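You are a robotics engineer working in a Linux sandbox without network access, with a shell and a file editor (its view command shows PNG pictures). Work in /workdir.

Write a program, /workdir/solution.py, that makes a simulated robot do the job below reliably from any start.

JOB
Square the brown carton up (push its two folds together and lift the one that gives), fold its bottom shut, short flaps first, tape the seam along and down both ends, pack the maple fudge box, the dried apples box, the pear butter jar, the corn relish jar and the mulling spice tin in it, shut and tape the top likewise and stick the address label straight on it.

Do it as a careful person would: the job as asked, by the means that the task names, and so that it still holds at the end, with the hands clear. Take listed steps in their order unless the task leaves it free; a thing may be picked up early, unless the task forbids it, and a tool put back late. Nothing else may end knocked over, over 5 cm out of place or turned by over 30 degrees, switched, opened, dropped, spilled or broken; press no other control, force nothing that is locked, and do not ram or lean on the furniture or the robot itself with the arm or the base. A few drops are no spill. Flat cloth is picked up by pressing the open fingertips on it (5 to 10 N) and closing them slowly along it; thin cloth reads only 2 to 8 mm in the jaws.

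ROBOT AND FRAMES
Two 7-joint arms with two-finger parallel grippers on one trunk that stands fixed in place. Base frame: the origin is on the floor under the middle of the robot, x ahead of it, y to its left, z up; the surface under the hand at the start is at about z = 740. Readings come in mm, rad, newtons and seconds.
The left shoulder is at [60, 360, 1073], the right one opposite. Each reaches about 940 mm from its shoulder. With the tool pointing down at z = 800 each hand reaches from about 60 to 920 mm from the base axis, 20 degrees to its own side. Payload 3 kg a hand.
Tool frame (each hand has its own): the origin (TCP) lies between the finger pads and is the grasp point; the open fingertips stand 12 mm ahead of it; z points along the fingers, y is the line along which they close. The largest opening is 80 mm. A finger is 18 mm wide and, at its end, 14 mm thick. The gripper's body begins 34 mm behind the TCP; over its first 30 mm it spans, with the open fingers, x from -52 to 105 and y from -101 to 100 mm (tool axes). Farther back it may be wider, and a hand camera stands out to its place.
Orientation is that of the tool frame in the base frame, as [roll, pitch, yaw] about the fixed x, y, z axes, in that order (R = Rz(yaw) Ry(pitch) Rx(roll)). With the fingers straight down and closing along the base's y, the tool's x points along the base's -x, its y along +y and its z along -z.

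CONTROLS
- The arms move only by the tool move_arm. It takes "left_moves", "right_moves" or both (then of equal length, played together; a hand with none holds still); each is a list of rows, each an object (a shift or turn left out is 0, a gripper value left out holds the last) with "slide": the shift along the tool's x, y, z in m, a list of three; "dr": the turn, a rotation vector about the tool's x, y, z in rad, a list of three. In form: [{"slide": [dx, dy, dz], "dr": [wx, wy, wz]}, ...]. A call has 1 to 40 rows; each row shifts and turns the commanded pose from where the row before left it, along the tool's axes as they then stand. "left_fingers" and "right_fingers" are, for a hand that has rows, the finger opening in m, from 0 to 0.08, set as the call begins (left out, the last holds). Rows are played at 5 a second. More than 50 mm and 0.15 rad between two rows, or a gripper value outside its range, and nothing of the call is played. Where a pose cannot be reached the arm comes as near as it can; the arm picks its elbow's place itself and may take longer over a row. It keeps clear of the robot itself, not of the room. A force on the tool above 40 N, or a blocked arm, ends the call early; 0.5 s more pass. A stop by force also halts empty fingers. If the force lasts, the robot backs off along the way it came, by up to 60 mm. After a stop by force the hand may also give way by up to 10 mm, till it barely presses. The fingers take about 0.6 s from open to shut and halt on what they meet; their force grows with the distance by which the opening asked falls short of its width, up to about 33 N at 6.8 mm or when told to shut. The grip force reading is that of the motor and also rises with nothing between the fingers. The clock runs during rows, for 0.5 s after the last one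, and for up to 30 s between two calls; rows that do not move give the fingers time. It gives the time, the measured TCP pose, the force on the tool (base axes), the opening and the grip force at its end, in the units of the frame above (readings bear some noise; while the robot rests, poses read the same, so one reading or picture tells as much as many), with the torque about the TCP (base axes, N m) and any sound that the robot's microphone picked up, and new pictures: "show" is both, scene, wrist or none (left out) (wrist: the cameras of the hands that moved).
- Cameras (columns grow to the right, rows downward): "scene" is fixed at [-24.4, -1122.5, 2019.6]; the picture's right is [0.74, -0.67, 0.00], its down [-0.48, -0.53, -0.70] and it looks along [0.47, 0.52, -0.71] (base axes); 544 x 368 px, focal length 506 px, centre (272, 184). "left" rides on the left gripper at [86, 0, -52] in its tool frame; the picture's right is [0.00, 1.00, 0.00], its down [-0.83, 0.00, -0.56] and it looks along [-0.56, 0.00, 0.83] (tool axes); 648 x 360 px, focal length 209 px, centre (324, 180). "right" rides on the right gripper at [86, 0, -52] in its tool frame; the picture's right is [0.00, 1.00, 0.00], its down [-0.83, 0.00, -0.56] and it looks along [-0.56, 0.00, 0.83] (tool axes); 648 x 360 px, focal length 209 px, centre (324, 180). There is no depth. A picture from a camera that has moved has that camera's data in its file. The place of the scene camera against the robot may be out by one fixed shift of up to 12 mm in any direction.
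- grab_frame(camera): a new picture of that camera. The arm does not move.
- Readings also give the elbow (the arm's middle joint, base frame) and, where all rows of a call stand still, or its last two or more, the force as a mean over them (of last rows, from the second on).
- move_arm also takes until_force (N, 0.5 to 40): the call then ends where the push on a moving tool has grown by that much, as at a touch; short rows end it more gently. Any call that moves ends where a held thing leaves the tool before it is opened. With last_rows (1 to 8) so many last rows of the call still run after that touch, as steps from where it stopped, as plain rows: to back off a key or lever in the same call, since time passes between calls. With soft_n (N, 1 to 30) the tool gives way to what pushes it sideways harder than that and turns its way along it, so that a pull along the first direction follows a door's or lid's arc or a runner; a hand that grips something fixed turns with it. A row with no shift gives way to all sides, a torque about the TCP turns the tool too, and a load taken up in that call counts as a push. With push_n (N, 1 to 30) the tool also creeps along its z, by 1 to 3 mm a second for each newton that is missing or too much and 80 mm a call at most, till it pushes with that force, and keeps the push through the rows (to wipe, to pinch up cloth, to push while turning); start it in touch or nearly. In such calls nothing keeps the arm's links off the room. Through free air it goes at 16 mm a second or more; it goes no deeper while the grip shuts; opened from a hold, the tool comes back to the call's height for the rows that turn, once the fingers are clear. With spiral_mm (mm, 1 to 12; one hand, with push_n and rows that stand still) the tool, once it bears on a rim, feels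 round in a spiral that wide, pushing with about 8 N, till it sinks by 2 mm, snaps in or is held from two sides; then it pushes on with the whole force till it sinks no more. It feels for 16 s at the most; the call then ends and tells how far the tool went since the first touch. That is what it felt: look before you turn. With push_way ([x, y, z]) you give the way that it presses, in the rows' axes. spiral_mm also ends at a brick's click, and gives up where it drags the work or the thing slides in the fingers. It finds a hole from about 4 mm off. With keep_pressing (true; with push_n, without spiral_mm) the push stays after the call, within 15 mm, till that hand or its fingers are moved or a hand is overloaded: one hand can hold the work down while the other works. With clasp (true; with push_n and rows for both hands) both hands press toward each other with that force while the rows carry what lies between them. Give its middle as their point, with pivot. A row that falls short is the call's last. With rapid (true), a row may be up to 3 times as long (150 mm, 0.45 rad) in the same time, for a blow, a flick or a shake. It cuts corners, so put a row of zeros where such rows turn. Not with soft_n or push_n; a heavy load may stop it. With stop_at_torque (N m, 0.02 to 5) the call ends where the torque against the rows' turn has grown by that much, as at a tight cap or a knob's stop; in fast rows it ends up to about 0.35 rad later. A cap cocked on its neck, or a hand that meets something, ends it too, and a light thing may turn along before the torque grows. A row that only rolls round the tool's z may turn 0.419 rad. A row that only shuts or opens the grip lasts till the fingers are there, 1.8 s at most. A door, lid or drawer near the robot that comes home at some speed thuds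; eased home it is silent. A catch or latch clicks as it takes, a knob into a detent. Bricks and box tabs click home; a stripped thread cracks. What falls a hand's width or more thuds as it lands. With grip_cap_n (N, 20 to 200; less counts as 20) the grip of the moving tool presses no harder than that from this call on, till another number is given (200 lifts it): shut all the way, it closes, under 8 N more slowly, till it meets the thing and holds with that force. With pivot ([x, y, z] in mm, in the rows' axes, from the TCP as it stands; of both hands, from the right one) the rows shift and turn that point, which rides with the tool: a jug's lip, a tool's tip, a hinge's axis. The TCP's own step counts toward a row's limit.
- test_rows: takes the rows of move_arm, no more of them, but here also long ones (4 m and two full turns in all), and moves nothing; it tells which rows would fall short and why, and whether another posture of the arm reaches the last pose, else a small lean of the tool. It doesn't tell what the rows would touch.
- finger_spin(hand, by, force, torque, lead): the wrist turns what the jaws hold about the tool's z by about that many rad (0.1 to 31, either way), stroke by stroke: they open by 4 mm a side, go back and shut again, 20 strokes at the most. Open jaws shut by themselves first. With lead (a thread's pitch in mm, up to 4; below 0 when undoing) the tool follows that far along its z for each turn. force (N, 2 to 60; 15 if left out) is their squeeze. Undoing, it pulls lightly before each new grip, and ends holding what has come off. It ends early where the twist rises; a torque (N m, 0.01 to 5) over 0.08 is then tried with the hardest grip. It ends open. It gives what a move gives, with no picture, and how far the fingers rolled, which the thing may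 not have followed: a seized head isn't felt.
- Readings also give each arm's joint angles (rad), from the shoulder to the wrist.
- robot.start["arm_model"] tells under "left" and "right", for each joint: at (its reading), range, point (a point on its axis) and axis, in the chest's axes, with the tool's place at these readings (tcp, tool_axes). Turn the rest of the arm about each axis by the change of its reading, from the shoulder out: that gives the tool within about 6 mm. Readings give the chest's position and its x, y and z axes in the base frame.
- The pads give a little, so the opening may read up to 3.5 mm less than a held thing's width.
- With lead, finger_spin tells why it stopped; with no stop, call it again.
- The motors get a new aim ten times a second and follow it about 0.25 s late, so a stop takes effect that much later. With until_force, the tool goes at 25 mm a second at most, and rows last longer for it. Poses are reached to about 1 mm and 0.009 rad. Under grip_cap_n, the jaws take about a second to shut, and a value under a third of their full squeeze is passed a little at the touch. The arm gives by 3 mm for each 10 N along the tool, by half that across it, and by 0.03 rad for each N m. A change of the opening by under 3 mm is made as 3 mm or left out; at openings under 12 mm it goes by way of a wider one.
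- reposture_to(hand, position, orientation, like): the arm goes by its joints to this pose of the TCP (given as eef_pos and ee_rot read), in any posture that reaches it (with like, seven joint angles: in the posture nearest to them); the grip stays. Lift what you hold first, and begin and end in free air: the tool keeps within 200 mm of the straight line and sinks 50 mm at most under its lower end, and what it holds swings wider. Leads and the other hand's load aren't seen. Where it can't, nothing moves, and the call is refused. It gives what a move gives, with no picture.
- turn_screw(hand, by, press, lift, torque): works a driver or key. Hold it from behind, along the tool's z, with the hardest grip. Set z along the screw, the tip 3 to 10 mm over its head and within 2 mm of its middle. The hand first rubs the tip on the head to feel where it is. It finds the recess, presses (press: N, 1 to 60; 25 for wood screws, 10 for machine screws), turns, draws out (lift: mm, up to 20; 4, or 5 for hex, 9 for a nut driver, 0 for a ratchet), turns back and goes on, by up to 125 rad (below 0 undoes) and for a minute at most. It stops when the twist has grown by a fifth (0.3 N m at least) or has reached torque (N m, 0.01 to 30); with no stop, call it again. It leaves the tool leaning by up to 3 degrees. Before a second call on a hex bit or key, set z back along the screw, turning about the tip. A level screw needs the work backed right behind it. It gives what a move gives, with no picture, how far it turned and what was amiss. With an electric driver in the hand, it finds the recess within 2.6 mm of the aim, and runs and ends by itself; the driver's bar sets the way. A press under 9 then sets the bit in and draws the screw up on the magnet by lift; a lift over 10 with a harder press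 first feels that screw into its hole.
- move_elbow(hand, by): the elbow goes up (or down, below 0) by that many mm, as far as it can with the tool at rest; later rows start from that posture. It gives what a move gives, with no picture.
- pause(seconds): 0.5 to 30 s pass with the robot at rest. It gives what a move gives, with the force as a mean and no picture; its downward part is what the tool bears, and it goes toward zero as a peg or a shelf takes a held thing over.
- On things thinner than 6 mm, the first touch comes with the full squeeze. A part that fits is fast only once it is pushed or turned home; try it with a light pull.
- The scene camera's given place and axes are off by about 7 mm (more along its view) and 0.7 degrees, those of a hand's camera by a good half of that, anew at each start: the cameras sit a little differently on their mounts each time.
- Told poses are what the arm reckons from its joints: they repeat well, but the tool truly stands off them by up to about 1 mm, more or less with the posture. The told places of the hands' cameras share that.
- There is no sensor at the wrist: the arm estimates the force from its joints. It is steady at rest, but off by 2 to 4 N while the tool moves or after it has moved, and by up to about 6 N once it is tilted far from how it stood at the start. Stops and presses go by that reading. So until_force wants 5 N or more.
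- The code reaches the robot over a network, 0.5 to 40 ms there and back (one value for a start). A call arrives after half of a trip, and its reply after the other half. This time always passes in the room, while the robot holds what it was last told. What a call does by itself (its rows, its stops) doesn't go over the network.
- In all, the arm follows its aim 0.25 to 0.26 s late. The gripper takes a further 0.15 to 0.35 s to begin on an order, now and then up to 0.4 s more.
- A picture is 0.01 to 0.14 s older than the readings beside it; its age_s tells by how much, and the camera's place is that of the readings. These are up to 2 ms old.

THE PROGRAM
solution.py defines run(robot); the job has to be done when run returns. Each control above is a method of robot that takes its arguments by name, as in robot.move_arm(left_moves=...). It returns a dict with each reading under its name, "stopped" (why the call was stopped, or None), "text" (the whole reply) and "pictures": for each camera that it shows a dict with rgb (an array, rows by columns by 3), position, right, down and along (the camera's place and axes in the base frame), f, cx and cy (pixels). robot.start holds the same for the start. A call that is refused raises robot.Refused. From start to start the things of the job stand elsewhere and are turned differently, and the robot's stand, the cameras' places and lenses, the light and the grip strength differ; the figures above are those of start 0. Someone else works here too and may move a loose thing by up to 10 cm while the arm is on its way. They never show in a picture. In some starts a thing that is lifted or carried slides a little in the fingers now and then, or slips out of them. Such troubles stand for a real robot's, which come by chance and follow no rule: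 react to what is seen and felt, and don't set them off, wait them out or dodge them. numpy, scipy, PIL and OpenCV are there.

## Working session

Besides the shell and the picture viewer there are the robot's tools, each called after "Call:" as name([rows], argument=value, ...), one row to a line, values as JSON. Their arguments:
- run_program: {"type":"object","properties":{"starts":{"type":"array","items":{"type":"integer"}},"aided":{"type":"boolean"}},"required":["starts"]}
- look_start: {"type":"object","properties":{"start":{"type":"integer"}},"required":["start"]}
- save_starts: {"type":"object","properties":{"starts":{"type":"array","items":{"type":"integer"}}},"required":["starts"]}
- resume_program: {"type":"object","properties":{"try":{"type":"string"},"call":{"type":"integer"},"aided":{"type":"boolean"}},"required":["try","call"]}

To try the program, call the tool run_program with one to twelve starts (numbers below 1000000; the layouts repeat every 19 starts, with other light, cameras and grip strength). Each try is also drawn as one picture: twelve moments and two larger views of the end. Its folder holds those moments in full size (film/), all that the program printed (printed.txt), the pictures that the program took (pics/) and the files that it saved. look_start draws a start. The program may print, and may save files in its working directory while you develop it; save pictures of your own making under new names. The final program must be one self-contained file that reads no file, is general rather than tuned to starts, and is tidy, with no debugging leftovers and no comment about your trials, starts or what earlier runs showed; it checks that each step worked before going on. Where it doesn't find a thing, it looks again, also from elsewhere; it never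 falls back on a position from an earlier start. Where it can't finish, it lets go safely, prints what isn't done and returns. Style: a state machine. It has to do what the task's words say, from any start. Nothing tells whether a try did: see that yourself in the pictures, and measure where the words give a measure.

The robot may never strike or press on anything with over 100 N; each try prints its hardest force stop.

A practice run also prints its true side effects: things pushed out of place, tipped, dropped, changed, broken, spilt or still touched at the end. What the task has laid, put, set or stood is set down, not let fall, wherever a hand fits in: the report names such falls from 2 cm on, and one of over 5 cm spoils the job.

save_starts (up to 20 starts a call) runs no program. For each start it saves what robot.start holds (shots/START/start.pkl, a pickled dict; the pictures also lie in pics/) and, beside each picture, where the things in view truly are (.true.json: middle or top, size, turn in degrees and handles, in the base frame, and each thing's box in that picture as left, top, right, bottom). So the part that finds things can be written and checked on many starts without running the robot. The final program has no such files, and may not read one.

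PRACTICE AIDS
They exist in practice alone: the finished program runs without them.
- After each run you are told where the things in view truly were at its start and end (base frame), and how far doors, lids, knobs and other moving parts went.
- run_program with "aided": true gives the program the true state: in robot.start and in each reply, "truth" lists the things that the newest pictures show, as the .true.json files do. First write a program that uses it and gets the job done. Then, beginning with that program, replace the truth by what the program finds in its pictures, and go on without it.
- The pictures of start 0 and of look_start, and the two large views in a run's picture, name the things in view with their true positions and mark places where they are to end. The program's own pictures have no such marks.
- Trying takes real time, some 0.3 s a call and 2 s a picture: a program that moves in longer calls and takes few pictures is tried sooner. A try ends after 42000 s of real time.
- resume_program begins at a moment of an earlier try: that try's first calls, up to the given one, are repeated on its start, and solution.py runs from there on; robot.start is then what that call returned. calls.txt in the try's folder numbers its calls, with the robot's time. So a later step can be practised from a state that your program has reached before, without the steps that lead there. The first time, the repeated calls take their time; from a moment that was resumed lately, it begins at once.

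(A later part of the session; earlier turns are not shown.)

```bash
cd /workdir && cat src/45_body.py src/10_geom.py
```

```text
# ---------------------------------------------------------------- the robot

REST = {LEFT: Pose((520, 330, 1060), down(0)), RIGHT: Pose((540, -480, 1060), down(0))}
REST_JOINTS = np.radians([0, 0, 0, 130, 0, 50, 0])
MIDDLE_YAW = {LEFT: -75.0, RIGHT: 50.0}
YAW_RANGE = 150.0


class Trouble(Exception):
    """A step did not work as planned."""


def rows_through(poses):
    """The rows that take a tool from the first of these poses through the others."""
    steps = [a.inv() @ b for a, b in zip(poses, poses[1:])]
    return [{"slide": (step.p / 1000).tolist(), "dr": Rotation.from_matrix(step.R).as_rotvec().tolist()}
            for step in steps]


class Body:
    """The two arms, moved along poses given in the base frame."""

    def __init__(self, robot):
        self.robot = robot
        self.state = robot.start
        self.aim = {hand: self.pose(hand) for hand in HANDS}
        chest = Pose(robot.start["chest position"])
        self.chain = {hand: Chain(robot.start["arm_model"][hand], chest) for hand in HANDS}

    def pose(self, hand):
        R = Rotation.from_euler("xyz", self.state[hand + "_ee_rot"]).as_matrix()
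        return Pose(self.state[hand + "_eef_pos"], R)

    def force(self, hand):
        return np.array(self.state[hand + "_contact_force"])

    def width(self, hand):
        return self.state[hand + "_width"]

    def joints(self, hand):
        return np.array(self.state[hand + "_joint angles"])

    def heard(self, sound):
        return any(line.startswith("heard") and sound in line for line in self.state["text"].split("\n"))

    def reaches(self, hand, pose):
        if abs(wrap(look_yaw(pose) - MIDDLE_YAW[hand])) > YAW_RANGE:
            return False
        return self.chain[hand].solve(pose, REST_JOINTS) is not None

    def can_go(self, hand, *poses):
        """Asks the robot whether a hand could go through these poses from where it is."""
        answer = self.robot.test_rows(**{hand + "_moves": rows_through([self.aim[hand], *poses])})
        return "fall short" not in answer["text"]

    def solids(self, hand):
        """The gripper, then the wrist and the forearm."""
        tool = self.pose(hand)
        points = self.chain[hand].forward(self.joints(hand))[1]
        forearm = points[3] - points[5]
        return hand_solids(self.width(hand), tool) + [
            drum(0, 0, 55, -270, -100, tool),
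            drum(0, 0, 70, -70, np.linalg.norm(forearm), Pose(points[5], axes(forearm, EZ)))]

    def settle(self, *hands):
        """In free air, takes the measured poses as the commanded ones."""
        for hand in hands:
            self.aim[hand] = self.pose(hand)

    def play(self, tracks, fingers=None, **options):
        """Plays one pose a row for each hand; gives False if a touch that was asked for ended it."""
        count = len(next(iter(tracks.values())))
        for first in range(0, count, 40):
            call = dict(options)
            for hand, poses in tracks.items():
                stretch = poses[first:first + 40]
                call[hand + "_moves"] = rows_through([self.aim[hand], *stretch])
                self.aim[hand] = stretch[-1]
                if fingers and hand in fingers and first == 0:
                    call[hand + "_fingers"] = fingers[hand] / 1000
            self.state = self.robot.move_arm(**call)
            short = "short by" in self.state["text"]
            if short or self.state["stopped"]:
                self.settle(*tracks)
                if short or "until_force" not in options:
                    raise Trouble("a move was cut short: %s" % (self.state["stopped"] or "out of reach"))
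                return False
        return True

    def follow(self, paths, step=40.0, swing=8.0, **options):
        """Moves hands through equally many waypoints, by step mm and swing degrees a row at most."""
        tracks = {hand: [] for hand in paths}
        last = {hand: self.aim[hand] for hand in paths}
        for waypoints in zip(*paths.values()):
            gaps = [last[hand].gap(pose) for hand, pose in zip(paths, waypoints)]
            rows = max(1, *(math.ceil(max(mm / step, deg / swing) - 1e-6) for mm, deg in gaps))
            for hand, pose in zip(paths, waypoints):
                tracks[hand] += [last[hand].toward(pose, (i + 1) / rows) for i in range(rows)]
                last[hand] = pose
        return self.play(tracks, **options)

    def together(self, keys, **options):
        """Moves both hands through a list of {hand: pose}."""
        return self.follow({hand: [key[hand] for key in keys] for hand in HANDS}, **options)

    def go(self, hand, *poses, opening=None, **options):
        fingers = None if opening is None else {hand: opening}
        return self.follow({hand: poses}, fingers=fingers, **options)

    def shift(self, hand, by, **options):
        return self.go(hand, self.aim[hand].moved(by), **options)

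    def route(self, hand, pose, height):
        """Waypoints up to a height, over and down to a pose, the wrist turning the way it can."""
        start = self.aim[hand]
        first = start.raised(max(start.p[2], height))
        last = pose.raised(max(pose.p[2], height))
        a, b = (wrap(look_yaw(end) - MIDDLE_YAW[hand]) for end in (start, pose))
        halfway = first.swung(first.p, EZ, (b - a) / 2).toward(last.swung(last.p, EZ, (a - b) / 2), 0.5)
        return [first, halfway, last, pose]

    def travel(self, poses, height, **options):
        """Takes one or both hands through free air to these poses."""
        self.follow({hand: self.route(hand, pose, height) for hand, pose in poses.items()}, **options)
        self.settle(*poses)

    def rest(self, hand, pose=None):
        """Goes by the joints to the usual posture, from free air."""
        pose = pose or REST[hand]
        like = self.chain[hand].solve(pose, REST_JOINTS)
        self.state = self.robot.reposture_to(
            hand=hand, position=pose.p.tolist(), like=(REST_JOINTS if like is None else like).tolist(),
            orientation=Rotation.from_matrix(pose.R).as_euler("xyz").tolist())
        self.settle(hand)

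    def wait(self, seconds):
        self.state = self.robot.pause(seconds=seconds)

    def grip(self, hand, opening, **options):
        """Sets the opening with the hand at rest, and gives the width that results."""
        self.play({hand: [self.aim[hand]] * 3}, {hand: opening}, **options)
        return self.width(hand)


def look_yaw(pose):
    """The yaw that a hand faces, as down() takes it."""
    return yaw_of(pose.R[:, 1]) - 90


class Eyes:
    """The hands' cameras, corrected for their mounts and their colour casts."""

    def __init__(self, body):
        self.body = body
        self.mount = {hand: Pose() for hand in HANDS}
        self.gain = {hand: np.ones(3) for hand in HANDS}

    def shoot(self, hand):
        picture = self.body.robot.grab_frame(camera=hand)["pictures"][hand]
        other = RIGHT if hand == LEFT else LEFT
        return hand, picture, self.body.solids(hand)[:8] + self.body.solids(other)

    def develop(self, shot):
        hand, picture, robot_parts = shot
        view = View(picture, self.mount[hand], self.gain[hand])
        view.cover(robot_parts)
        return view

    def look(self, *hands, hidden=()):
        views = [self.develop(self.shoot(hand)) for hand in hands]
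        for view in views:
            view.cover(hidden)
        return views

    def calibrate(self, shots, tools):
        """Takes shots of the table, each with its tool pose and opening; tells whether it worked."""
        views = [self.develop(shot) for shot in shots]
        mounts = find_mounts([(shot[0], view, *tool) for shot, view, tool in zip(shots, views, tools)])
        if mounts is None:
            return False
        grid = table_grid(np.arange(600, 900, 6), np.arange(-600, 280, 6), TABLE)
        for hand in HANDS:
            wood = np.vstack([view.read(view.rgb, grid)[view.read(view.free, grid) > 0]
                              for shot, view in zip(shots, views) if shot[0] == hand])
            self.mount[hand] = self.mount[hand] @ mounts[hand]
            self.gain[hand] = self.gain[hand] * WOOD / np.median(wood, 0)
        return True
import collections
import contextlib
import copy
import functools
import itertools
import math

import cv2
import numpy as np
from scipy import ndimage, optimize, spatial
from scipy.spatial.transform import Rotation

LEFT, RIGHT = "left", "right"
HANDS = (LEFT, RIGHT)
EX, EY, EZ = np.eye(3)
TABLE = 740.0
TIP = 12.0


# ---------------------------------------------------------------- geometry

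def vec(*values):
    return np.array(values, float)


def unit(v):
    v = np.asarray(v, float)
    return v / np.linalg.norm(v)


def turn(axis, degrees):
    """Rotation matrix about an axis."""
    return Rotation.from_rotvec(unit(axis) * math.radians(degrees)).as_matrix()


def heading(degrees):
    """Level unit vector at this yaw."""
    return vec(math.cos(math.radians(degrees)), math.sin(math.radians(degrees)), 0)


def yaw_of(v):
    return math.degrees(math.atan2(v[1], v[0]))


def wrap(degrees, period=360.0):
    return (degrees + period / 2) % period - period / 2


def axes(z, x=None, y=None):
    """Tool axes from the fingers' direction and a hint for x or y."""
    z = unit(z)
    if x is None:
        x = np.cross(y, z)
    x = np.asarray(x, float)
    x = unit(x - z * (x @ z))
    return np.column_stack([x, np.cross(z, x), z])


def down(yaw=0.0, tilt=0.0):
    """Fingers down with the camera looking toward this yaw, and tilted that way."""
    return turn(heading(yaw - 90), tilt) @ axes(-EZ, -heading(yaw))


def sin_cos(degrees):
    return math.sin(math.radians(degrees)), math.cos(math.radians(degrees))


class Pose:
    """A rigid frame: origin p in mm and axes R."""

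    def __init__(self, p=(0, 0, 0), R=np.eye(3)):
        self.p = np.array(p, float)
        self.R = np.array(R, float)

    def __matmul__(self, other):
        if isinstance(other, Pose):
            return Pose(self.p + self.R @ other.p, self.R @ other.R)
        return np.asarray(other, float) @ self.R.T + self.p

    def inv(self):
        return Pose(-self.R.T @ self.p, self.R.T)

    def at(self, *point):
        return self @ vec(*point)

    def moved(self, shift):
        return Pose(self.p + shift, self.R)

    def ahead(self, mm):
        return self.moved(self.R[:, 2] * mm)

    def raised(self, z):
        return Pose((self.p[0], self.p[1], z), self.R)

    def swung(self, centre, axis, degrees):
        R = turn(axis, degrees)
        return Pose(centre + R @ (self.p - centre), R @ self.R)

    def gap(self, other):
        """Distance in mm and angle in degrees to another pose."""
        angle = Rotation.from_matrix(self.R.T @ other.R).magnitude()
        return float(np.linalg.norm(self.p - other.p)), math.degrees(angle)

    def toward(self, other, share):
        rotvec = Rotation.from_matrix(self.R.T @ other.R).as_rotvec()
        R = self.R @ Rotation.from_rotvec(rotvec * share).as_matrix()
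        return Pose(self.p + (other.p - self.p) * share, R)

    @property
    def yaw(self):
        return yaw_of(self.R[:, 0])


def level(x, y, z, yaw):
    return Pose((x, y, z), turn(EZ, yaw))


def tips_at(point, R, edge=0.0, inset=0.0):
    """The tool pose with the fingertips at a point; edge picks a spot across their width."""
    return Pose(point - R @ vec(edge, 0, TIP - inset), R)


class Chain:
    """Kinematics of one arm, from the model that the robot gives."""

    def __init__(self, model, chest):
        self.rest = np.array(model["at"])
        self.low, self.high = np.array(model["range"]).T
        self.points = chest @ np.array(model["point"])
        self.axes = np.array([unit(chest.R @ a) for a in model["axis"]])
        tool = Rotation.from_matrix(np.array(model["tool_axes"]).T).as_matrix()
        self.tool = chest @ Pose(model["tcp"], tool)

    def forward(self, q):
        """Tool pose, joint points and joint axes at these angles."""
        turns = Rotation.from_rotvec(self.axes * (q - self.rest)[:, None]).as_matrix()
        R, p = np.eye(3), np.zeros(3)
        points, joint_axes = np.empty((7, 3)), np.empty((7, 3))
        for i in range(7):
            points[i], joint_axes[i] = R @ self.points[i] + p, R @ self.axes[i]
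            R = R @ turns[i]
            p = points[i] - R @ self.points[i]
        return Pose(p, R) @ self.tool, points, joint_axes

    def solve(self, goal, q, margin=0.06, rounds=40):
        """Joint angles near q that reach the goal, or None."""
        q = np.array(q, float)
        low, high = self.low + margin, self.high - margin
        high[3], low[3] = self.high[3] - margin, 0.55
        for _ in range(rounds):
            tool, points, joint_axes = self.forward(q)
            twist = Rotation.from_matrix(goal.R @ tool.R.T).as_rotvec()
            error = np.r_[(goal.p - tool.p) / 300, twist]
            if np.abs(error).max() < 2e-3:
                return q
            J = np.vstack([np.cross(joint_axes, tool.p - points).T / 300, joint_axes.T])
            for _ in range(2):
                step = J.T @ np.linalg.solve(J @ J.T + 2e-3 * np.eye(6), error)
                J = J * ~(((q <= low) & (step < 0)) | ((q >= high) & (step > 0)))
            q = np.clip(q + step * min(1, 0.4 / max(np.abs(step).max(), 1e-9)), low, high)
        return None
```

```bash
cd /workdir && ls runs/090_start42 | head -40; sed -n '145,152p' runs/090_start42/calls.txt | cut -c1-300; cat src/50_plan.py
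```

```text
calls.txt
ck_106_bottom_short.bin
ck_119_bottom_short.bin
ck_132_bottom_short.bin
ck_145_bottom_short.bin
ck_148_turn.bin
ck_161_long_flaps.bin
ck_161_turn.bin
ck_178_fetch_gun.bin
ck_186_hang_gun.bin
ck_190_start_tape.bin
ck_211_run_tape.bin
ck_233_stow_gun.bin
ck_236_recover.bin
ck_237_recover.bin
ck_238_recover.bin
ck_239_recover.bin
ck_240_recover.bin
ck_241_recover.bin
ck_242_give_up.bin
ck_243_report.bin
film
film.png
log.txt
pics
printed.txt
seen.bin
solution.py
145 324.8 s move_arm
146 327.4 s move_arm
147 327.4 s grab_frame
148 327.4 s grab_frame
149 337.2 s move_arm
150 338.0 s reposture_to
151 340.6 s move_arm
152 340.6 s grab_frame


# ---------------------------------------------------------------- planning

# The carton's yaw when it is stood up, when it is taped and when it is packed.
FIRST_YAW, TAPE_YAW, PACK_YAW = 125.0, 152.0, 163.0
OVERHANG = 34.0
PACK_DEPTH = 10.0
SPARE_OPENING = 15.0


def flat_solids(frame):
    return [block((-106, -131, 0), (256, 131, 14), frame)]


def flat_room(frame):
    """The room that the lying carton and the fingers at its folds take."""
    return [block((-108, -132, 0), (258, 132, 160), frame), block((-135, -50, 0), (290, 50, 60), frame),
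            block((-190, -105, 50), (-108, 105, 160), frame), block((-245, -18, 15), (-108, 18, 160), frame)]


def pack_room(frame):
    """The room that the standing carton, its open flaps and the clasping hands take."""
    return [drum(0, 0, 136, 0, 270, frame), block((-104, -156, 45), (104, 156, 135), frame),
            block((-103, -195, 76), (103, 195, 200), frame), block((-18, -225, 0), (18, 225, 80), frame)]


def tape_room(frame):
    """The room that the standing carton and the gun at its far end take."""
    return [drum(0, 0, 136, 0, 270, frame), block((-320, -32, 15), (-100, 32, 200), frame)]


def open_carton(frame):
    """The carton as it stands while it is packed."""
    carton = Carton(frame, 90)
    carton.upper, carton.lower = [-78, 0, -78, 0], SHUT
    return carton.solids(frame)


def choose_site(room, feeder, xs, ys, yaw):
    """The site nearest to the first x and y whose room is clear of the feeder."""
    sites = [level(x, y, TABLE, yaw) for x in xs for y in ys]
    return min(sites, key=lambda site: abs(site.p[0] - xs[0]) + abs(site.p[1] - ys[0])
               - 8 * clearance(room(site), feeder, 12.0))


def drag_path(start, goal, obstacles):
    """Frames that take the flat carton to its site, as clear of other things as can be."""
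    def path_by(shares):
        shift = (goal.p - start.p) * (*shares[:2], 0)
        return [start, level(*(start.p + shift), start.yaw + shares[2] * wrap(goal.yaw - start.yaw)), goal]

    def cost(path):
        frames = [a.toward(b, t) for a, b in zip(path, path[1:]) for t in (0.1, 0.3, 0.5, 0.7, 1)]
        gaps = [clearance(flat_solids(frame), obstacles, 25.0) for frame in frames]
        return sum((25 - gap) ** 2 for gap in gaps) + sum(a.gap(b)[0] for a, b in zip(path, path[1:]))

    return min((path_by(shares) for shares in itertools.product((0.5, 0, 1), repeat=3)), key=cost)[1:]


Grasp = collections.namedtuple("Grasp", "yaw pitch roll depth")


def grasp_pose(good, frame, grasp):
    """The tool pose that takes a good standing at a frame, the fingers some depth down its sides."""
    R = turn(heading(grasp.yaw), grasp.roll) @ down(grasp.yaw, grasp.pitch)
    return tips_at(frame.at(0, 0, good.shape.height - grasp.depth / 2), R, inset=grasp.depth / 2)


def grasp_room(good, pose, obstacles):
    """The clearance of the open hand as it comes down to a grasp."""
    opening = good.shape.width + SPARE_OPENING
    return min(clearance(hand_solids(opening, pose.moved(EZ * up)), obstacles, 12.0) for up in (0, 35))


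def find_grasp(body, hand, good, frame, obstacles, facing, pitches, rolls, depths):
    """The plainest grasp of a good that is clear of the obstacles and in reach, or None."""
    def awkwardness(grasp):
        return abs(wrap(grasp.yaw - facing)) / 8 + abs(grasp.pitch) + 2 * abs(grasp.roll) - 2 * grasp.depth

    yaws = facing + np.arange(0, 360, 15) if good.shape.kind == "drum" else (frame.yaw, frame.yaw + 180)
    options = sorted(itertools.starmap(Grasp, itertools.product(yaws, pitches, rolls, depths)), key=awkwardness)
    best, most = None, 1.5
    for grasp in options:
        pose = grasp_pose(good, frame, grasp)
        room = grasp_room(good, pose, obstacles)
        if room > most and body.reaches(hand, pose) and body.reaches(hand, pose.moved(EZ * 90)):
            best, most = grasp, room + 1
            if room > 5:
                break
    return best


def carry_height(good, start, goal, obstacles):
    """The least lift with which a hand takes a good from one tool pose to another."""
    for lift in (25.0, 62.0, 90.0):
        poses = [start.toward(goal, share).moved(EZ * lift) for share in np.linspace(0, 1, 12)]
        load = [drum(*pose.p[:2], good.shape.length * 0.6, TABLE + lift - 4, pose.p[2]) for pose in poses]
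        hands = [part for pose in poses for part in hand_solids(good.shape.width, pose)]
        if clearance(load + hands, obstacles, 6.0) > 5:
            return lift
    return 200.0


# Where each good goes in the carton, in the order of packing: x, y and the pitch of the hand.
# The boxes fill one row; the round things come down beside them.
SLOTS = {"maple fudge box": (-56, 24, 14), "dried apples box": (59, 23, 12),
         "pear butter jar": (-62, -25, 14), "corn relish jar": (62, -25, 14),
         "mulling spice tin": (-1, -21, -10)}


class Layout:
    """What stands where on the table, and where the work is done."""

    def __init__(self, body, edges, label, gun, flat, goods):
        self.body = body
        self.front, self.left = edges
        self.label, self.flat = label, flat
        self.gun = self.gun_home = gun
        self.goods = sorted(goods, key=lambda good: list(SLOTS).index(good.name))
        feeder = feeder_solids(label)
        self.flat_site = choose_site(flat_room, feeder, self.front + 131 - OVERHANG - np.arange(0, 25, 8),
                                     np.arange(-125, -200, -10), -90)
        nearest = self.front + 76
        self.pack_site = choose_site(pack_room, feeder, np.arange(max(nearest, 636), nearest - 1, -5),
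                                     np.arange(-70, -160, -5), PACK_YAW)
        self.first_site = level(*self.pack_site.p, FIRST_YAW)
        x = max(nearest, 622)
        self.tape_site = choose_site(tape_room, feeder, [x], x - 792 - np.arange(0, 50, 5), TAPE_YAW)
        self.kept_free = flat_room(self.flat_site) + pack_room(self.pack_site) + tape_room(self.tape_site)

    def around(self, frame, reach):
        """The part of the table within reach of a frame."""
        x, y, _ = np.clip(frame.p, (self.front, -900, 0), (950, self.left, TABLE))
        return max(x - reach, self.front), min(x + reach, 950), max(y - reach, -900), min(y + reach, self.left)

    def obstacles(self, but=None):
        """What stands on the table, the carton aside."""
        solids = feeder_solids(self.label) + gun_solids(self.gun)
        for good in self.goods:
            if good is not but and not good.packed:
                solids += good.solids()
        return solids

    def packing_grasp(self, good, carton):
        """How the left hand takes a good when its turn to be packed has come, or None."""
        later = self.goods[self.goods.index(good) + 1:]
        obstacles = feeder_solids(self.label) + carton
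        obstacles += [other.solids()[0] for other in later if not other.packed]
        return find_grasp(self.body, LEFT, good, good.frame, obstacles, PACK_YAW + 90,
                          [SLOTS[good.name][2]], [0], [PACK_DEPTH])

    def is_ready(self, good):
        """Whether a good is out of the way and can be packed from where it stands."""
        return (clearance(good.solids(), self.kept_free) > 8
                and self.packing_grasp(good, open_carton(self.pack_site)) is not None)

    def would_be_ready(self, goods, moved, spot):
        moved.frame, before = spot, moved.frame
        ready = all(self.is_ready(good) for good in goods)
        moved.frame = before
        return ready

    def parking_grasp(self, hands, good, frame, obstacles):
        """The first of these hands that can take a good and its grasp, or None."""
        for hand in hands:
            grasp = find_grasp(self.body, hand, good, frame, obstacles, -40 if hand == LEFT else 30,
                               (0, 10, 20, 30, 40), (0, -12, 12), (22, 15))
            if grasp:
                return hand, grasp
        return None

    def free_spots(self, good, obstacles, near, yaw):
        """Places with room round them for a good and the fingers, the nearest to a point first."""
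        spots = [level(x, y, TABLE, yaw) for x in np.arange(self.front + good.shape.width / 2 + 20, 860, 12)
                 for y in np.arange(self.left - good.shape.length / 2 - 12, -250, -12)]
        spots.sort(key=lambda spot: np.linalg.norm((spot.p - near) * (0.6, 1, 0)))
        for side in (26, 16):
            half = vec(good.shape.length / 2 + 10, good.shape.width / 2 + side, 0)
            for spot in spots:
                if clearance([block(-half, half + (0, 0, 80), spot)], obstacles, 1.0) > 0:
                    yield spot

    def parking_move(self, good, carton):
        """How to carry a good to where it is ready, or to the left hand: (hand, grasp, spot), or None."""
        obstacles = self.obstacles(but=good) + carton
        hand, grasp = self.parking_grasp(HANDS, good, good.frame, obstacles) or (None, None)
        if hand is None:
            return None
        if hand == LEFT:
            spots = self.free_spots(good, obstacles, self.pack_site.at(40, -330, 0), PACK_YAW + 90)
            spots = (spot for spot in spots if clearance(good.solids(spot), self.kept_free) > 12)
        else:
            spots = self.free_spots(good, obstacles, vec(self.front + 120, 0, TABLE), 0)
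        ready = [good] + [other for other in self.goods if not other.packed and self.is_ready(other)]
        for spot in itertools.islice(spots, 200):
            pose = grasp_pose(good, spot, grasp._replace(yaw=spot.yaw, roll=0))
            if grasp_room(good, pose, obstacles) > 5 and self.body.reaches(hand, pose):
                if hand == LEFT and self.would_be_ready(ready, good, spot):
                    return hand, grasp, spot
                if hand == RIGHT and self.parking_grasp([LEFT], good, spot, obstacles):
                    return hand, grasp, spot
        return None

    def sliding_move(self, good, carton):
        """How to draw a good out of a tight place by its top: (hand, tool pose, shift), or None."""
        obstacles = self.obstacles(but=good) + carton
        shifts = [heading(180 + side) * mm for mm in (55, 80, 105) for side in (0, 30, -30, 60, -60)]
        for shift in shifts:
            way = [good.solids(good.frame.moved(shift * share))[0] for share in (0.5, 1)]
            if good.frame.p[0] + shift[0] > self.front + 50 and clearance(way, obstacles) > 4:
                if self.parking_grasp(HANDS, good, good.frame.moved(shift), obstacles):
                    break
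        else:
            return None
        end = good.frame.R[:, 0] * -np.sign(good.frame.R[0, 0]) * (good.shape.length - good.shape.width) * 0.7
        for pitch, share, hand, side in itertools.product((0, 10, 20), (0, 0.6, 1.15), HANDS, (0, 45, -45)):
            point = good.frame.at(0, 0, good.shape.height) + end * share
            yaw = yaw_of(point - self.body.chain[hand].points[1]) + side
            pose = tips_at(point, down(yaw, pitch), edge=9 if pitch else 0)
            fingers = [part for at in (pose, pose.moved(shift)) for part in hand_solids(0, at)]
            if clearance(fingers, obstacles) > 2.5 and self.body.reaches(hand, pose.moved(-EZ * 4)):
                return hand, pose, shift
        return None
```

```bash
cd /workdir && cat src/40_things.py
```

```text
# ---------------------------------------------------------------- the things of the job

# A colour is its tones against the wood, from shade to glare, and how far they may stray.
YELLOW = [(-0.15, 0.07, -0.45), (0.15, 0.0, -0.38)], (0.22, 0.10, 0.13)
GREEN = [(-0.40, -0.68, -0.15), (0.0, -0.55, -0.15)], (0.35, 0.20, 0.20)
GOLD = [(-0.5, 0.0, -0.38), (-0.05, -0.06, -0.30), (0.32, -0.13, -0.14)], (0.22, 0.09, 0.10)
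SILVER = [(-0.2, -0.19, 0.30), (0.2, -0.20, 0.33), (0.55, -0.21, 0.38)], (0.22, 0.10, 0.12)
WHITE = [(0.35, -0.19, 0.35)], (0.28, 0.10, 0.13)
MAROON = [(-1.25, 0.52, 0.30), (-0.85, 0.38, 0.32), (-0.5, 0.19, 0.36)], (0.28, 0.17, 0.13)
RED = [(-0.45, 0.85, 0.27)], (0.40, 0.28, 0.20)
TIMBER = [(0.0, 0.0, 0.0)], (0.60, 0.10, 0.13)

HALF_LONG, HALF_WIDE, BOARD, FLAP = 105.0, 75.0, 3.5, 75.0
LONG_HINGE, SHORT_HINGE = 55.6, 52.0
STRAIGHT, SHUT = (0, 0, 0, 0), (90, 90, 90, 90)
RIGHT_SIDE, FAR_END, LEFT_SIDE, NEAR_END = range(4)

LABEL_LONG, LABEL_WIDE, LABEL_HIGH = 114.0, 76.0, 75.0
ROLLER, ROLLER_RADIUS = vec(238, -33, 29.5), 10.0
# The tool's pose in the gun's frame. The handle and the roll bear on the palm, which steadies the gun.
GUN_GRIP = Pose((45.3, 0, 12.3), down(0, 3))


def gun_solids(frame=Pose()):
    """The tape gun on its side, in a frame under its handle: handle, hub, roll, roller."""
    return [block((-58, -10, 14), (68, 10, 46), frame), drum(129.5, 28, 38, 8, 56.5, frame),
            drum(129.5, 28, 53, 8, 56, frame), drum(238, -33, 10, 3, 55, frame)]


def feeder_solids(frame=Pose()):
    """The label and its feeder, in a frame under the label's free end."""
    half = LABEL_WIDE / 2
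    return [block((0, -half, LABEL_HIGH - 0.3), (LABEL_LONG, half, LABEL_HIGH), frame),
            block((23, -59, 0), (141, 59, LABEL_HIGH - 1), frame)]


class Shape(collections.namedtuple("Shape", "kind length width height colour")):
    """A box, a standing drum or a lying drum (a roll), in a frame on the table under its middle."""

    def bounds(self, frame=Pose()):
        if self.kind == "drum":
            return [drum(0, 0, self.width / 2, 0, self.height, frame)]
        half = vec(self.length, self.width, 0) / 2
        return [block(-half, half + (0, 0, self.height), frame)]

    def solids(self, frame=Pose()):
        if self.kind != "roll":
            return self.bounds(frame)
        axis = frame @ Pose(EZ * self.height / 2, turn(EX, 90))
        return [drum(0, 0, self.height / 2, -self.width / 2, self.width / 2, axis)]

    def toppled(self):
        """The other ways in which the thing may come to lie."""
        _, length, width, height, colour = self
        if self.kind == "box":
            return [Shape("box", length, height, width, colour), Shape("box", width, height, length, colour)]
        return [Shape("roll", width, height, width, None), self._replace(colour=None)]


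class Good:
    """One of the things to be packed."""

    def __init__(self, name, *shape):
        self.name = name
        self.upright = self.shape = Shape(*shape)
        self.frame = None
        self.packed = self.fallen = False

    def solids(self, frame=None):
        return self.shape.bounds(frame or self.frame)


def the_goods():
    return [Good("maple fudge box", "box", 85, 48, 36, YELLOW),
            Good("dried apples box", "box", 75, 50, 44, GREEN),
            Good("mulling spice tin", "drum", 54, 54, 40, MAROON),
            Good("corn relish jar", "drum", 48, 48, 47, SILVER),
            Good("pear butter jar", "drum", 48, 48, 47, GOLD)]


def carton_solids(frame, skew, upper, lower):
    """Four walls, four upper and four lower flaps, round the z of a frame in their middle.

    Sides come in the order +y, -x, -y, +x; a flap is straight at 0 and shut at 90 degrees.
    """
    a, b = EX * HALF_LONG, heading(skew) * HALF_WIDE
    walls, flaps = [], {1: [], -1: []}
    for k, (middle, way) in enumerate(((b, -a), (-a, -b), (-b, a), (a, b))):
        half, hinge = np.linalg.norm(way), SHORT_HINGE if k % 2 else LONG_HINGE
        side = frame @ level(*middle, yaw_of(way))
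        walls.append(block((-half, -BOARD, -hinge), (half, 0, hinge), side))
        for up, angle in ((1, upper[k]), (-1, lower[k])):
            fold = side @ Pose((0, -BOARD / 2, up * hinge), turn(EX, -up * angle))
            flaps[up].append(block((3 - half, -BOARD / 2, 0), (half - 3, BOARD / 2, up * FLAP), fold))
    return walls + flaps[1] + flaps[-1]


def lying_solids(opened):
    """The carton on its front wall, in a frame under that wall's middle, x toward the far fold."""
    middle = vec(0, 0, BOARD) + HALF_WIDE * turn(EY, -opened)[:, 0]
    return carton_solids(Pose(middle, np.column_stack([-EX, -EZ, -EY])), opened, STRAIGHT, STRAIGHT)


class Carton:
    """The standing carton; its frame is on the table under it, x along the seam toward the robot."""

    def __init__(self, frame, skew):
        self.frame, self.skew = frame, skew
        self.upper, self.lower = list(STRAIGHT), STRAIGHT

    @property
    def middle(self):
        return LONG_HINGE + (FLAP if self.lower == STRAIGHT else BOARD / 2)

    @property
    def top(self):
        """The height of the shut long flaps over the table."""
        return self.middle + LONG_HINGE + BOARD / 2

    @property
    def upper_end(self):
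        return "top" if self.lower == SHUT else "bottom"

    def solids(self, frame=Pose()):
        return carton_solids(frame @ Pose(EZ * self.middle), self.skew, self.upper, self.lower)

    def over(self, x, y, height=0.0):
        """A point given from the middle of the shut top."""
        return self.frame.at(x, y, self.top + height)

    def inward(self, side):
        """The yaw that points from a side to the middle."""
        return self.frame.yaw - 90 + 90 * side

    def on_flap(self, side, angle, radius, along=0.0, face=1):
        """A point on the outer (1) or inner (-1) face of an upper flap, were it at this angle."""
        s, c = sin_cos(angle)
        reach, hinge = (HALF_LONG, SHORT_HINGE) if side % 2 else (HALF_WIDE, LONG_HINGE)
        out = reach + BOARD / 2 - radius * s + face * BOARD / 2 * c
        up = self.middle + hinge + radius * c + face * BOARD / 2 * s
        return self.frame.at(along, 0, up) - heading(self.inward(side)) * out

    def squared(self, side):
        """The carton as it would stand if it were pushed square while one long side is held."""
        square = copy.copy(self)
        shift = (heading(self.skew) - EY) * HALF_WIDE * (1 if side == RIGHT_SIDE else -1)
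        square.frame, square.skew = self.frame @ Pose(shift), 90
        return square

    def flap_support(self, views, side, angle, spread):
        """How well an upper flap's edges would show at this angle."""
        trial = copy.copy(self)
        trial.upper = self.upper[:side] + [angle] + self.upper[side + 1:]
        others = trial.solids()
        flap = others.pop(4 + side)
        score, length = edge_score([flap], self.frame, views, 8.0, others, spread)
        return score * length / (length + 150)

    def measure(self, views, reach, flaps, skews):
        """Fits the place, the skew and the flaps {side: (low, high)}; gives the fit's score."""
        self.frame, _ = fit(self.solids(), self.frame, views, reach, 6 + reach / 5, 10.0)
        for spread, step in ((1, 3.0), (0, 1.0)):
            for side, (low, high) in flaps.items():
                if not spread:
                    low, high = self.upper[side] - 3, self.upper[side] + 3
                self.upper[side] = max(np.arange(low, high + 0.1, step),
                                       key=lambda angle: self.flap_support(views, side, angle, spread))
            found = []
            for self.skew in self.skew + step * np.array(skews):
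                found.append((*fit(self.solids(), self.frame, views, 0, 2, 10.0, keep=1), self.skew))
            self.frame, score, self.skew = max(found, key=lambda result: result[1])
        return score

    def tape_shown(self, views):
        """The shares of the seam and of the two ends below it that differ from the board beside them."""
        seam, depths = self.frame.R[:, 0], range(-12, -40, -3)
        runs = [(EZ, [(x, 0) for x in range(-95, 96, 10)])]
        runs += [(seam * end, [((HALF_LONG + BOARD) * end, depth) for depth in depths]) for end in (-1, 1)]
        shares = []
        for normal, line in runs:
            grid = np.array([[self.over(x, y, height) for x, height in line] for y in (-45, -10, 10, 45)])
            taped = np.zeros(len(line), bool)
            for view in views:
                if unit(view.frame.p - grid.mean((0, 1))) @ normal > 0.15:
                    contrast = np.tensordot(vec(-1, 1, 1, -1) / 2, view.read(view.tones(), grid), 1)
                    differs = np.linalg.norm(contrast * (0.25, 1, 0.5), axis=1) > 0.05
                    taped |= differs & view.read(view.free, grid).all(0)
            shares.append(taped.mean())
        return shares

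    def find_label(self, views):
        """The frame under the middle of a label on the top, in the carton's own, or None."""
        half = vec(LABEL_LONG, LABEL_WIDE, 0) / 2
        sheet = [block(EZ * (self.top - 0.3) - half, EZ * self.top + half)]
        x, y, _ = self.frame.p
        _, frame = find_shape(views, sheet, sheet, WHITE, (x - 70, x + 70, y - 70, y + 70),
                              self.frame.yaw + np.arange(-30, 31, 3.0))
        return frame and self.frame.inv() @ frame


# ---------------------------------------------------------------- finding them

def likeness(tones, colour):
    """How much tones look like a colour; the colour None stands for anything but wood."""
    if colour is None:
        return 1 - likeness(tones, TIMBER) ** 0.5
    samples, stray = map(np.float32, colour)
    return np.exp(-0.5 * np.min([(((tones - sample) / stray) ** 2).sum(-1) for sample in samples], 0))


def colour_map(views, colour, grid):
    """How much the points of a grid look like a colour, and in how many views they show."""
    sight = np.array([view.read(view.free, grid) > 0 for view in views])
    like = np.array([view.read(likeness(view.tones(), colour), grid) for view in views])
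    return (like * sight).sum(0) / np.maximum(sight.sum(0), 1), sight.sum(0)


def colour_places(views, faces, colour, area, yaws, taken=(), keep=3):
    """Where in an area (x0, x1, y0, y1) the tops of these solids match a colour: (match, frame)."""
    cell = 2.0
    reach = max(np.linalg.norm(face.corners[:, :2], axis=1).max() for face in faces) + 12
    rim = math.ceil(reach / cell)
    xs, ys = (np.arange(low - rim * cell, high + rim * cell, cell) for low, high in (area[:2], area[2:]))
    top = max(face.corners[:, 2].max() for face in faces)
    grid = table_grid(xs, ys, TABLE + top)
    like = colour_map(views, colour, grid)[0].astype(np.float32)
    for solid in taken:
        like[solid.distance(grid * (1, 1, 0) + (0, 0, solid.corners[:, 2].mean())) < 2] = 0
    local = table_grid(*[np.arange(-rim, rim + 1) * cell] * 2, 0)
    scores = []
    for yaw in yaws:
        spots = local @ turn(EZ, yaw)
        outside = np.min([(spots @ face.normals[:-2].T - face.offsets[:-2]).max(-1) for face in faces], 0)
        inner, band = outside < -1, (outside > 3) & (outside < 10)
        scores.append(cv2.filter2D(like, -1, inner / inner.sum() - 0.8 * band / band.sum()))
    best, which = np.max(scores, 0)[rim:-rim, rim:-rim], np.argmax(scores, 0)[rim:-rim, rim:-rim]
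    peaks = np.argwhere((best == ndimage.maximum_filter(best, 15)) & (best > 0.15))
    peaks = sorted(peaks, key=lambda p: -best[p[0], p[1]])[:keep]
    return [(best[i, j], level(xs[i + rim], ys[j + rim], TABLE, yaws[which[i, j]])) for i, j in peaks]


def find_shape(views, solids, faces, colour, area, yaws, taken=()):
    """A thing known by its shape and the colour of some top faces: (sureness, frame or None)."""
    found = [(0.9, None)]
    for match, frame in colour_places(views, faces, colour, area, yaws, taken):
        swing = yaws[1] - yaws[0] if len(yaws) > 1 else 0
        frame, score = fit(solids, frame, views, 3 if colour else 12, swing if colour else 45 * bool(swing), keep=1)
        if score > 0.38:
            found.append((match + score, frame))
    return max(found, key=lambda pair: pair[0])


def find_good(views, shape, area, taken=()):
    yaws = [0] if shape.kind == "drum" else np.arange(-90, 90, 7.5)
    return find_shape(views, shape.solids(), shape.bounds(), shape.colour, area, yaws, taken)


def find_gun(views, area):
    return find_shape(views, gun_solids(), gun_solids()[:2], RED, area, np.arange(-180, 180, 5.0))[1]


def find_label(views, area):
    """The frame under the label's free end, x along the label, or None."""
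    middle = Pose((LABEL_LONG / 2, 0, 0))
    sheet = [block((-LABEL_LONG / 2, -LABEL_WIDE / 2, 0), (LABEL_LONG / 2, LABEL_WIDE / 2, LABEL_HIGH))]
    found = [fit(feeder_solids(), frame @ level(0, 0, 0, half_turn) @ middle.inv(), views, 15, 8)
             for _, frame in colour_places(views, sheet, WHITE, area, np.arange(-90, 90, 6.0), keep=2)
             for half_turn in (0, 180)]
    frame, score = max(found, key=lambda pair: pair[1], default=(None, 0))
    return fit(feeder_solids()[:1], frame, views, 3, 2, keep=1)[0] if score > 0.5 else None


def find_flat_carton(views, area):
    """Looks for the two dark slots of the flat carton, then for its edges."""
    xs, ys = np.arange(area[0] - 140, area[1] + 140, 2.0), np.arange(area[2] - 140, area[3] + 140, 2.0)
    grid = table_grid(xs, ys, TABLE + 3 * BOARD)
    wood, sight = colour_map(views, TIMBER, grid)
    dark = np.max([view.read(-view.tones()[..., 0] * view.free, grid) for view in views], 0)
    lines = np.clip(cv2.morphologyEx(dark, cv2.MORPH_TOPHAT, np.ones((9, 9), np.uint8)), 0, 0.8)
    local = table_grid(*[np.arange(-70, 71) * 2.0] * 2, 0)
    places = []
    for yaw in np.arange(-180, 0, 2.0):
        x, y, _ = np.abs(np.moveaxis(local @ turn(EZ, yaw), 2, 0))
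        slots, board = (x < 3) & (y > 58) & (y < 128), (x < 100) & (y < 120) & (x > 12)
        score = cv2.filter2D(lines, -1, slots / slots.sum() - board / board.sum())
        score *= cv2.filter2D(wood.astype(np.float32), -1, board / board.sum())
        i, j = np.unravel_index(score[70:-70, 70:-70].argmax(), (len(xs) - 140, len(ys) - 140))
        places.append((score[i + 70, j + 70], level(xs[i + 70], ys[j + 70], TABLE, yaw)))
    slot = Pose((HALF_LONG - 2 * HALF_WIDE, 0, 0))
    found = [fit(lying_solids(2), frame @ level(0, 0, 0, half_turn) @ slot, views, 9, 2, 10, keep=2)
             for _, frame in sorted(places, key=lambda pair: -pair[0])[:2] for half_turn in (0, 180)]
    frame, score = max(found, key=lambda pair: pair[1])
    return frame if score > 0.3 else None


def find_lying_carton(views, frame, angles, reach):
    """The carton lying near a frame, opened by one of these angles: (frame, angle, score)."""
    found = [(*fit(lying_solids(angle), frame, views, reach, 3 + reach / 9, 10.0, keep=3), angle) for angle in angles]
    frame, _, angle = max(found, key=lambda result: result[1])
    found = [(*fit(lying_solids(angle + more), frame, views, 3, 1, 10.0, keep=1), angle + more)
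             for more in (-2, -1, 0, 1, 2)]
    frame, score, angle = max(found, key=lambda result: result[1])
    return frame, angle, score


def find_table_edges(views):
    """The x of the table's front edge and the y of its left edge."""
    xs, ys = np.arange(400, 960, 2.0), np.arange(-700, 700, 2.0)
    grid = table_grid(xs, ys, TABLE)
    bare = np.zeros(grid.shape[:2])
    for view in views:
        _, red, blue = np.moveaxis(view.read(view.tones(), grid), 2, 0)
        bare += np.where((red < -0.13) & (blue > 0.22), 1, -0.5) * (view.read(view.free, grid) > 0)
    off = np.sign(bare)
    front = np.cumsum(off[:, (ys > -500) & (ys < 250)].sum(1))
    left = np.cumsum(off[xs > xs[front.argmax()]].sum(0)[::-1])
    return xs[front.argmax()] + 1, ys[::-1][left.argmax()] - 1
```

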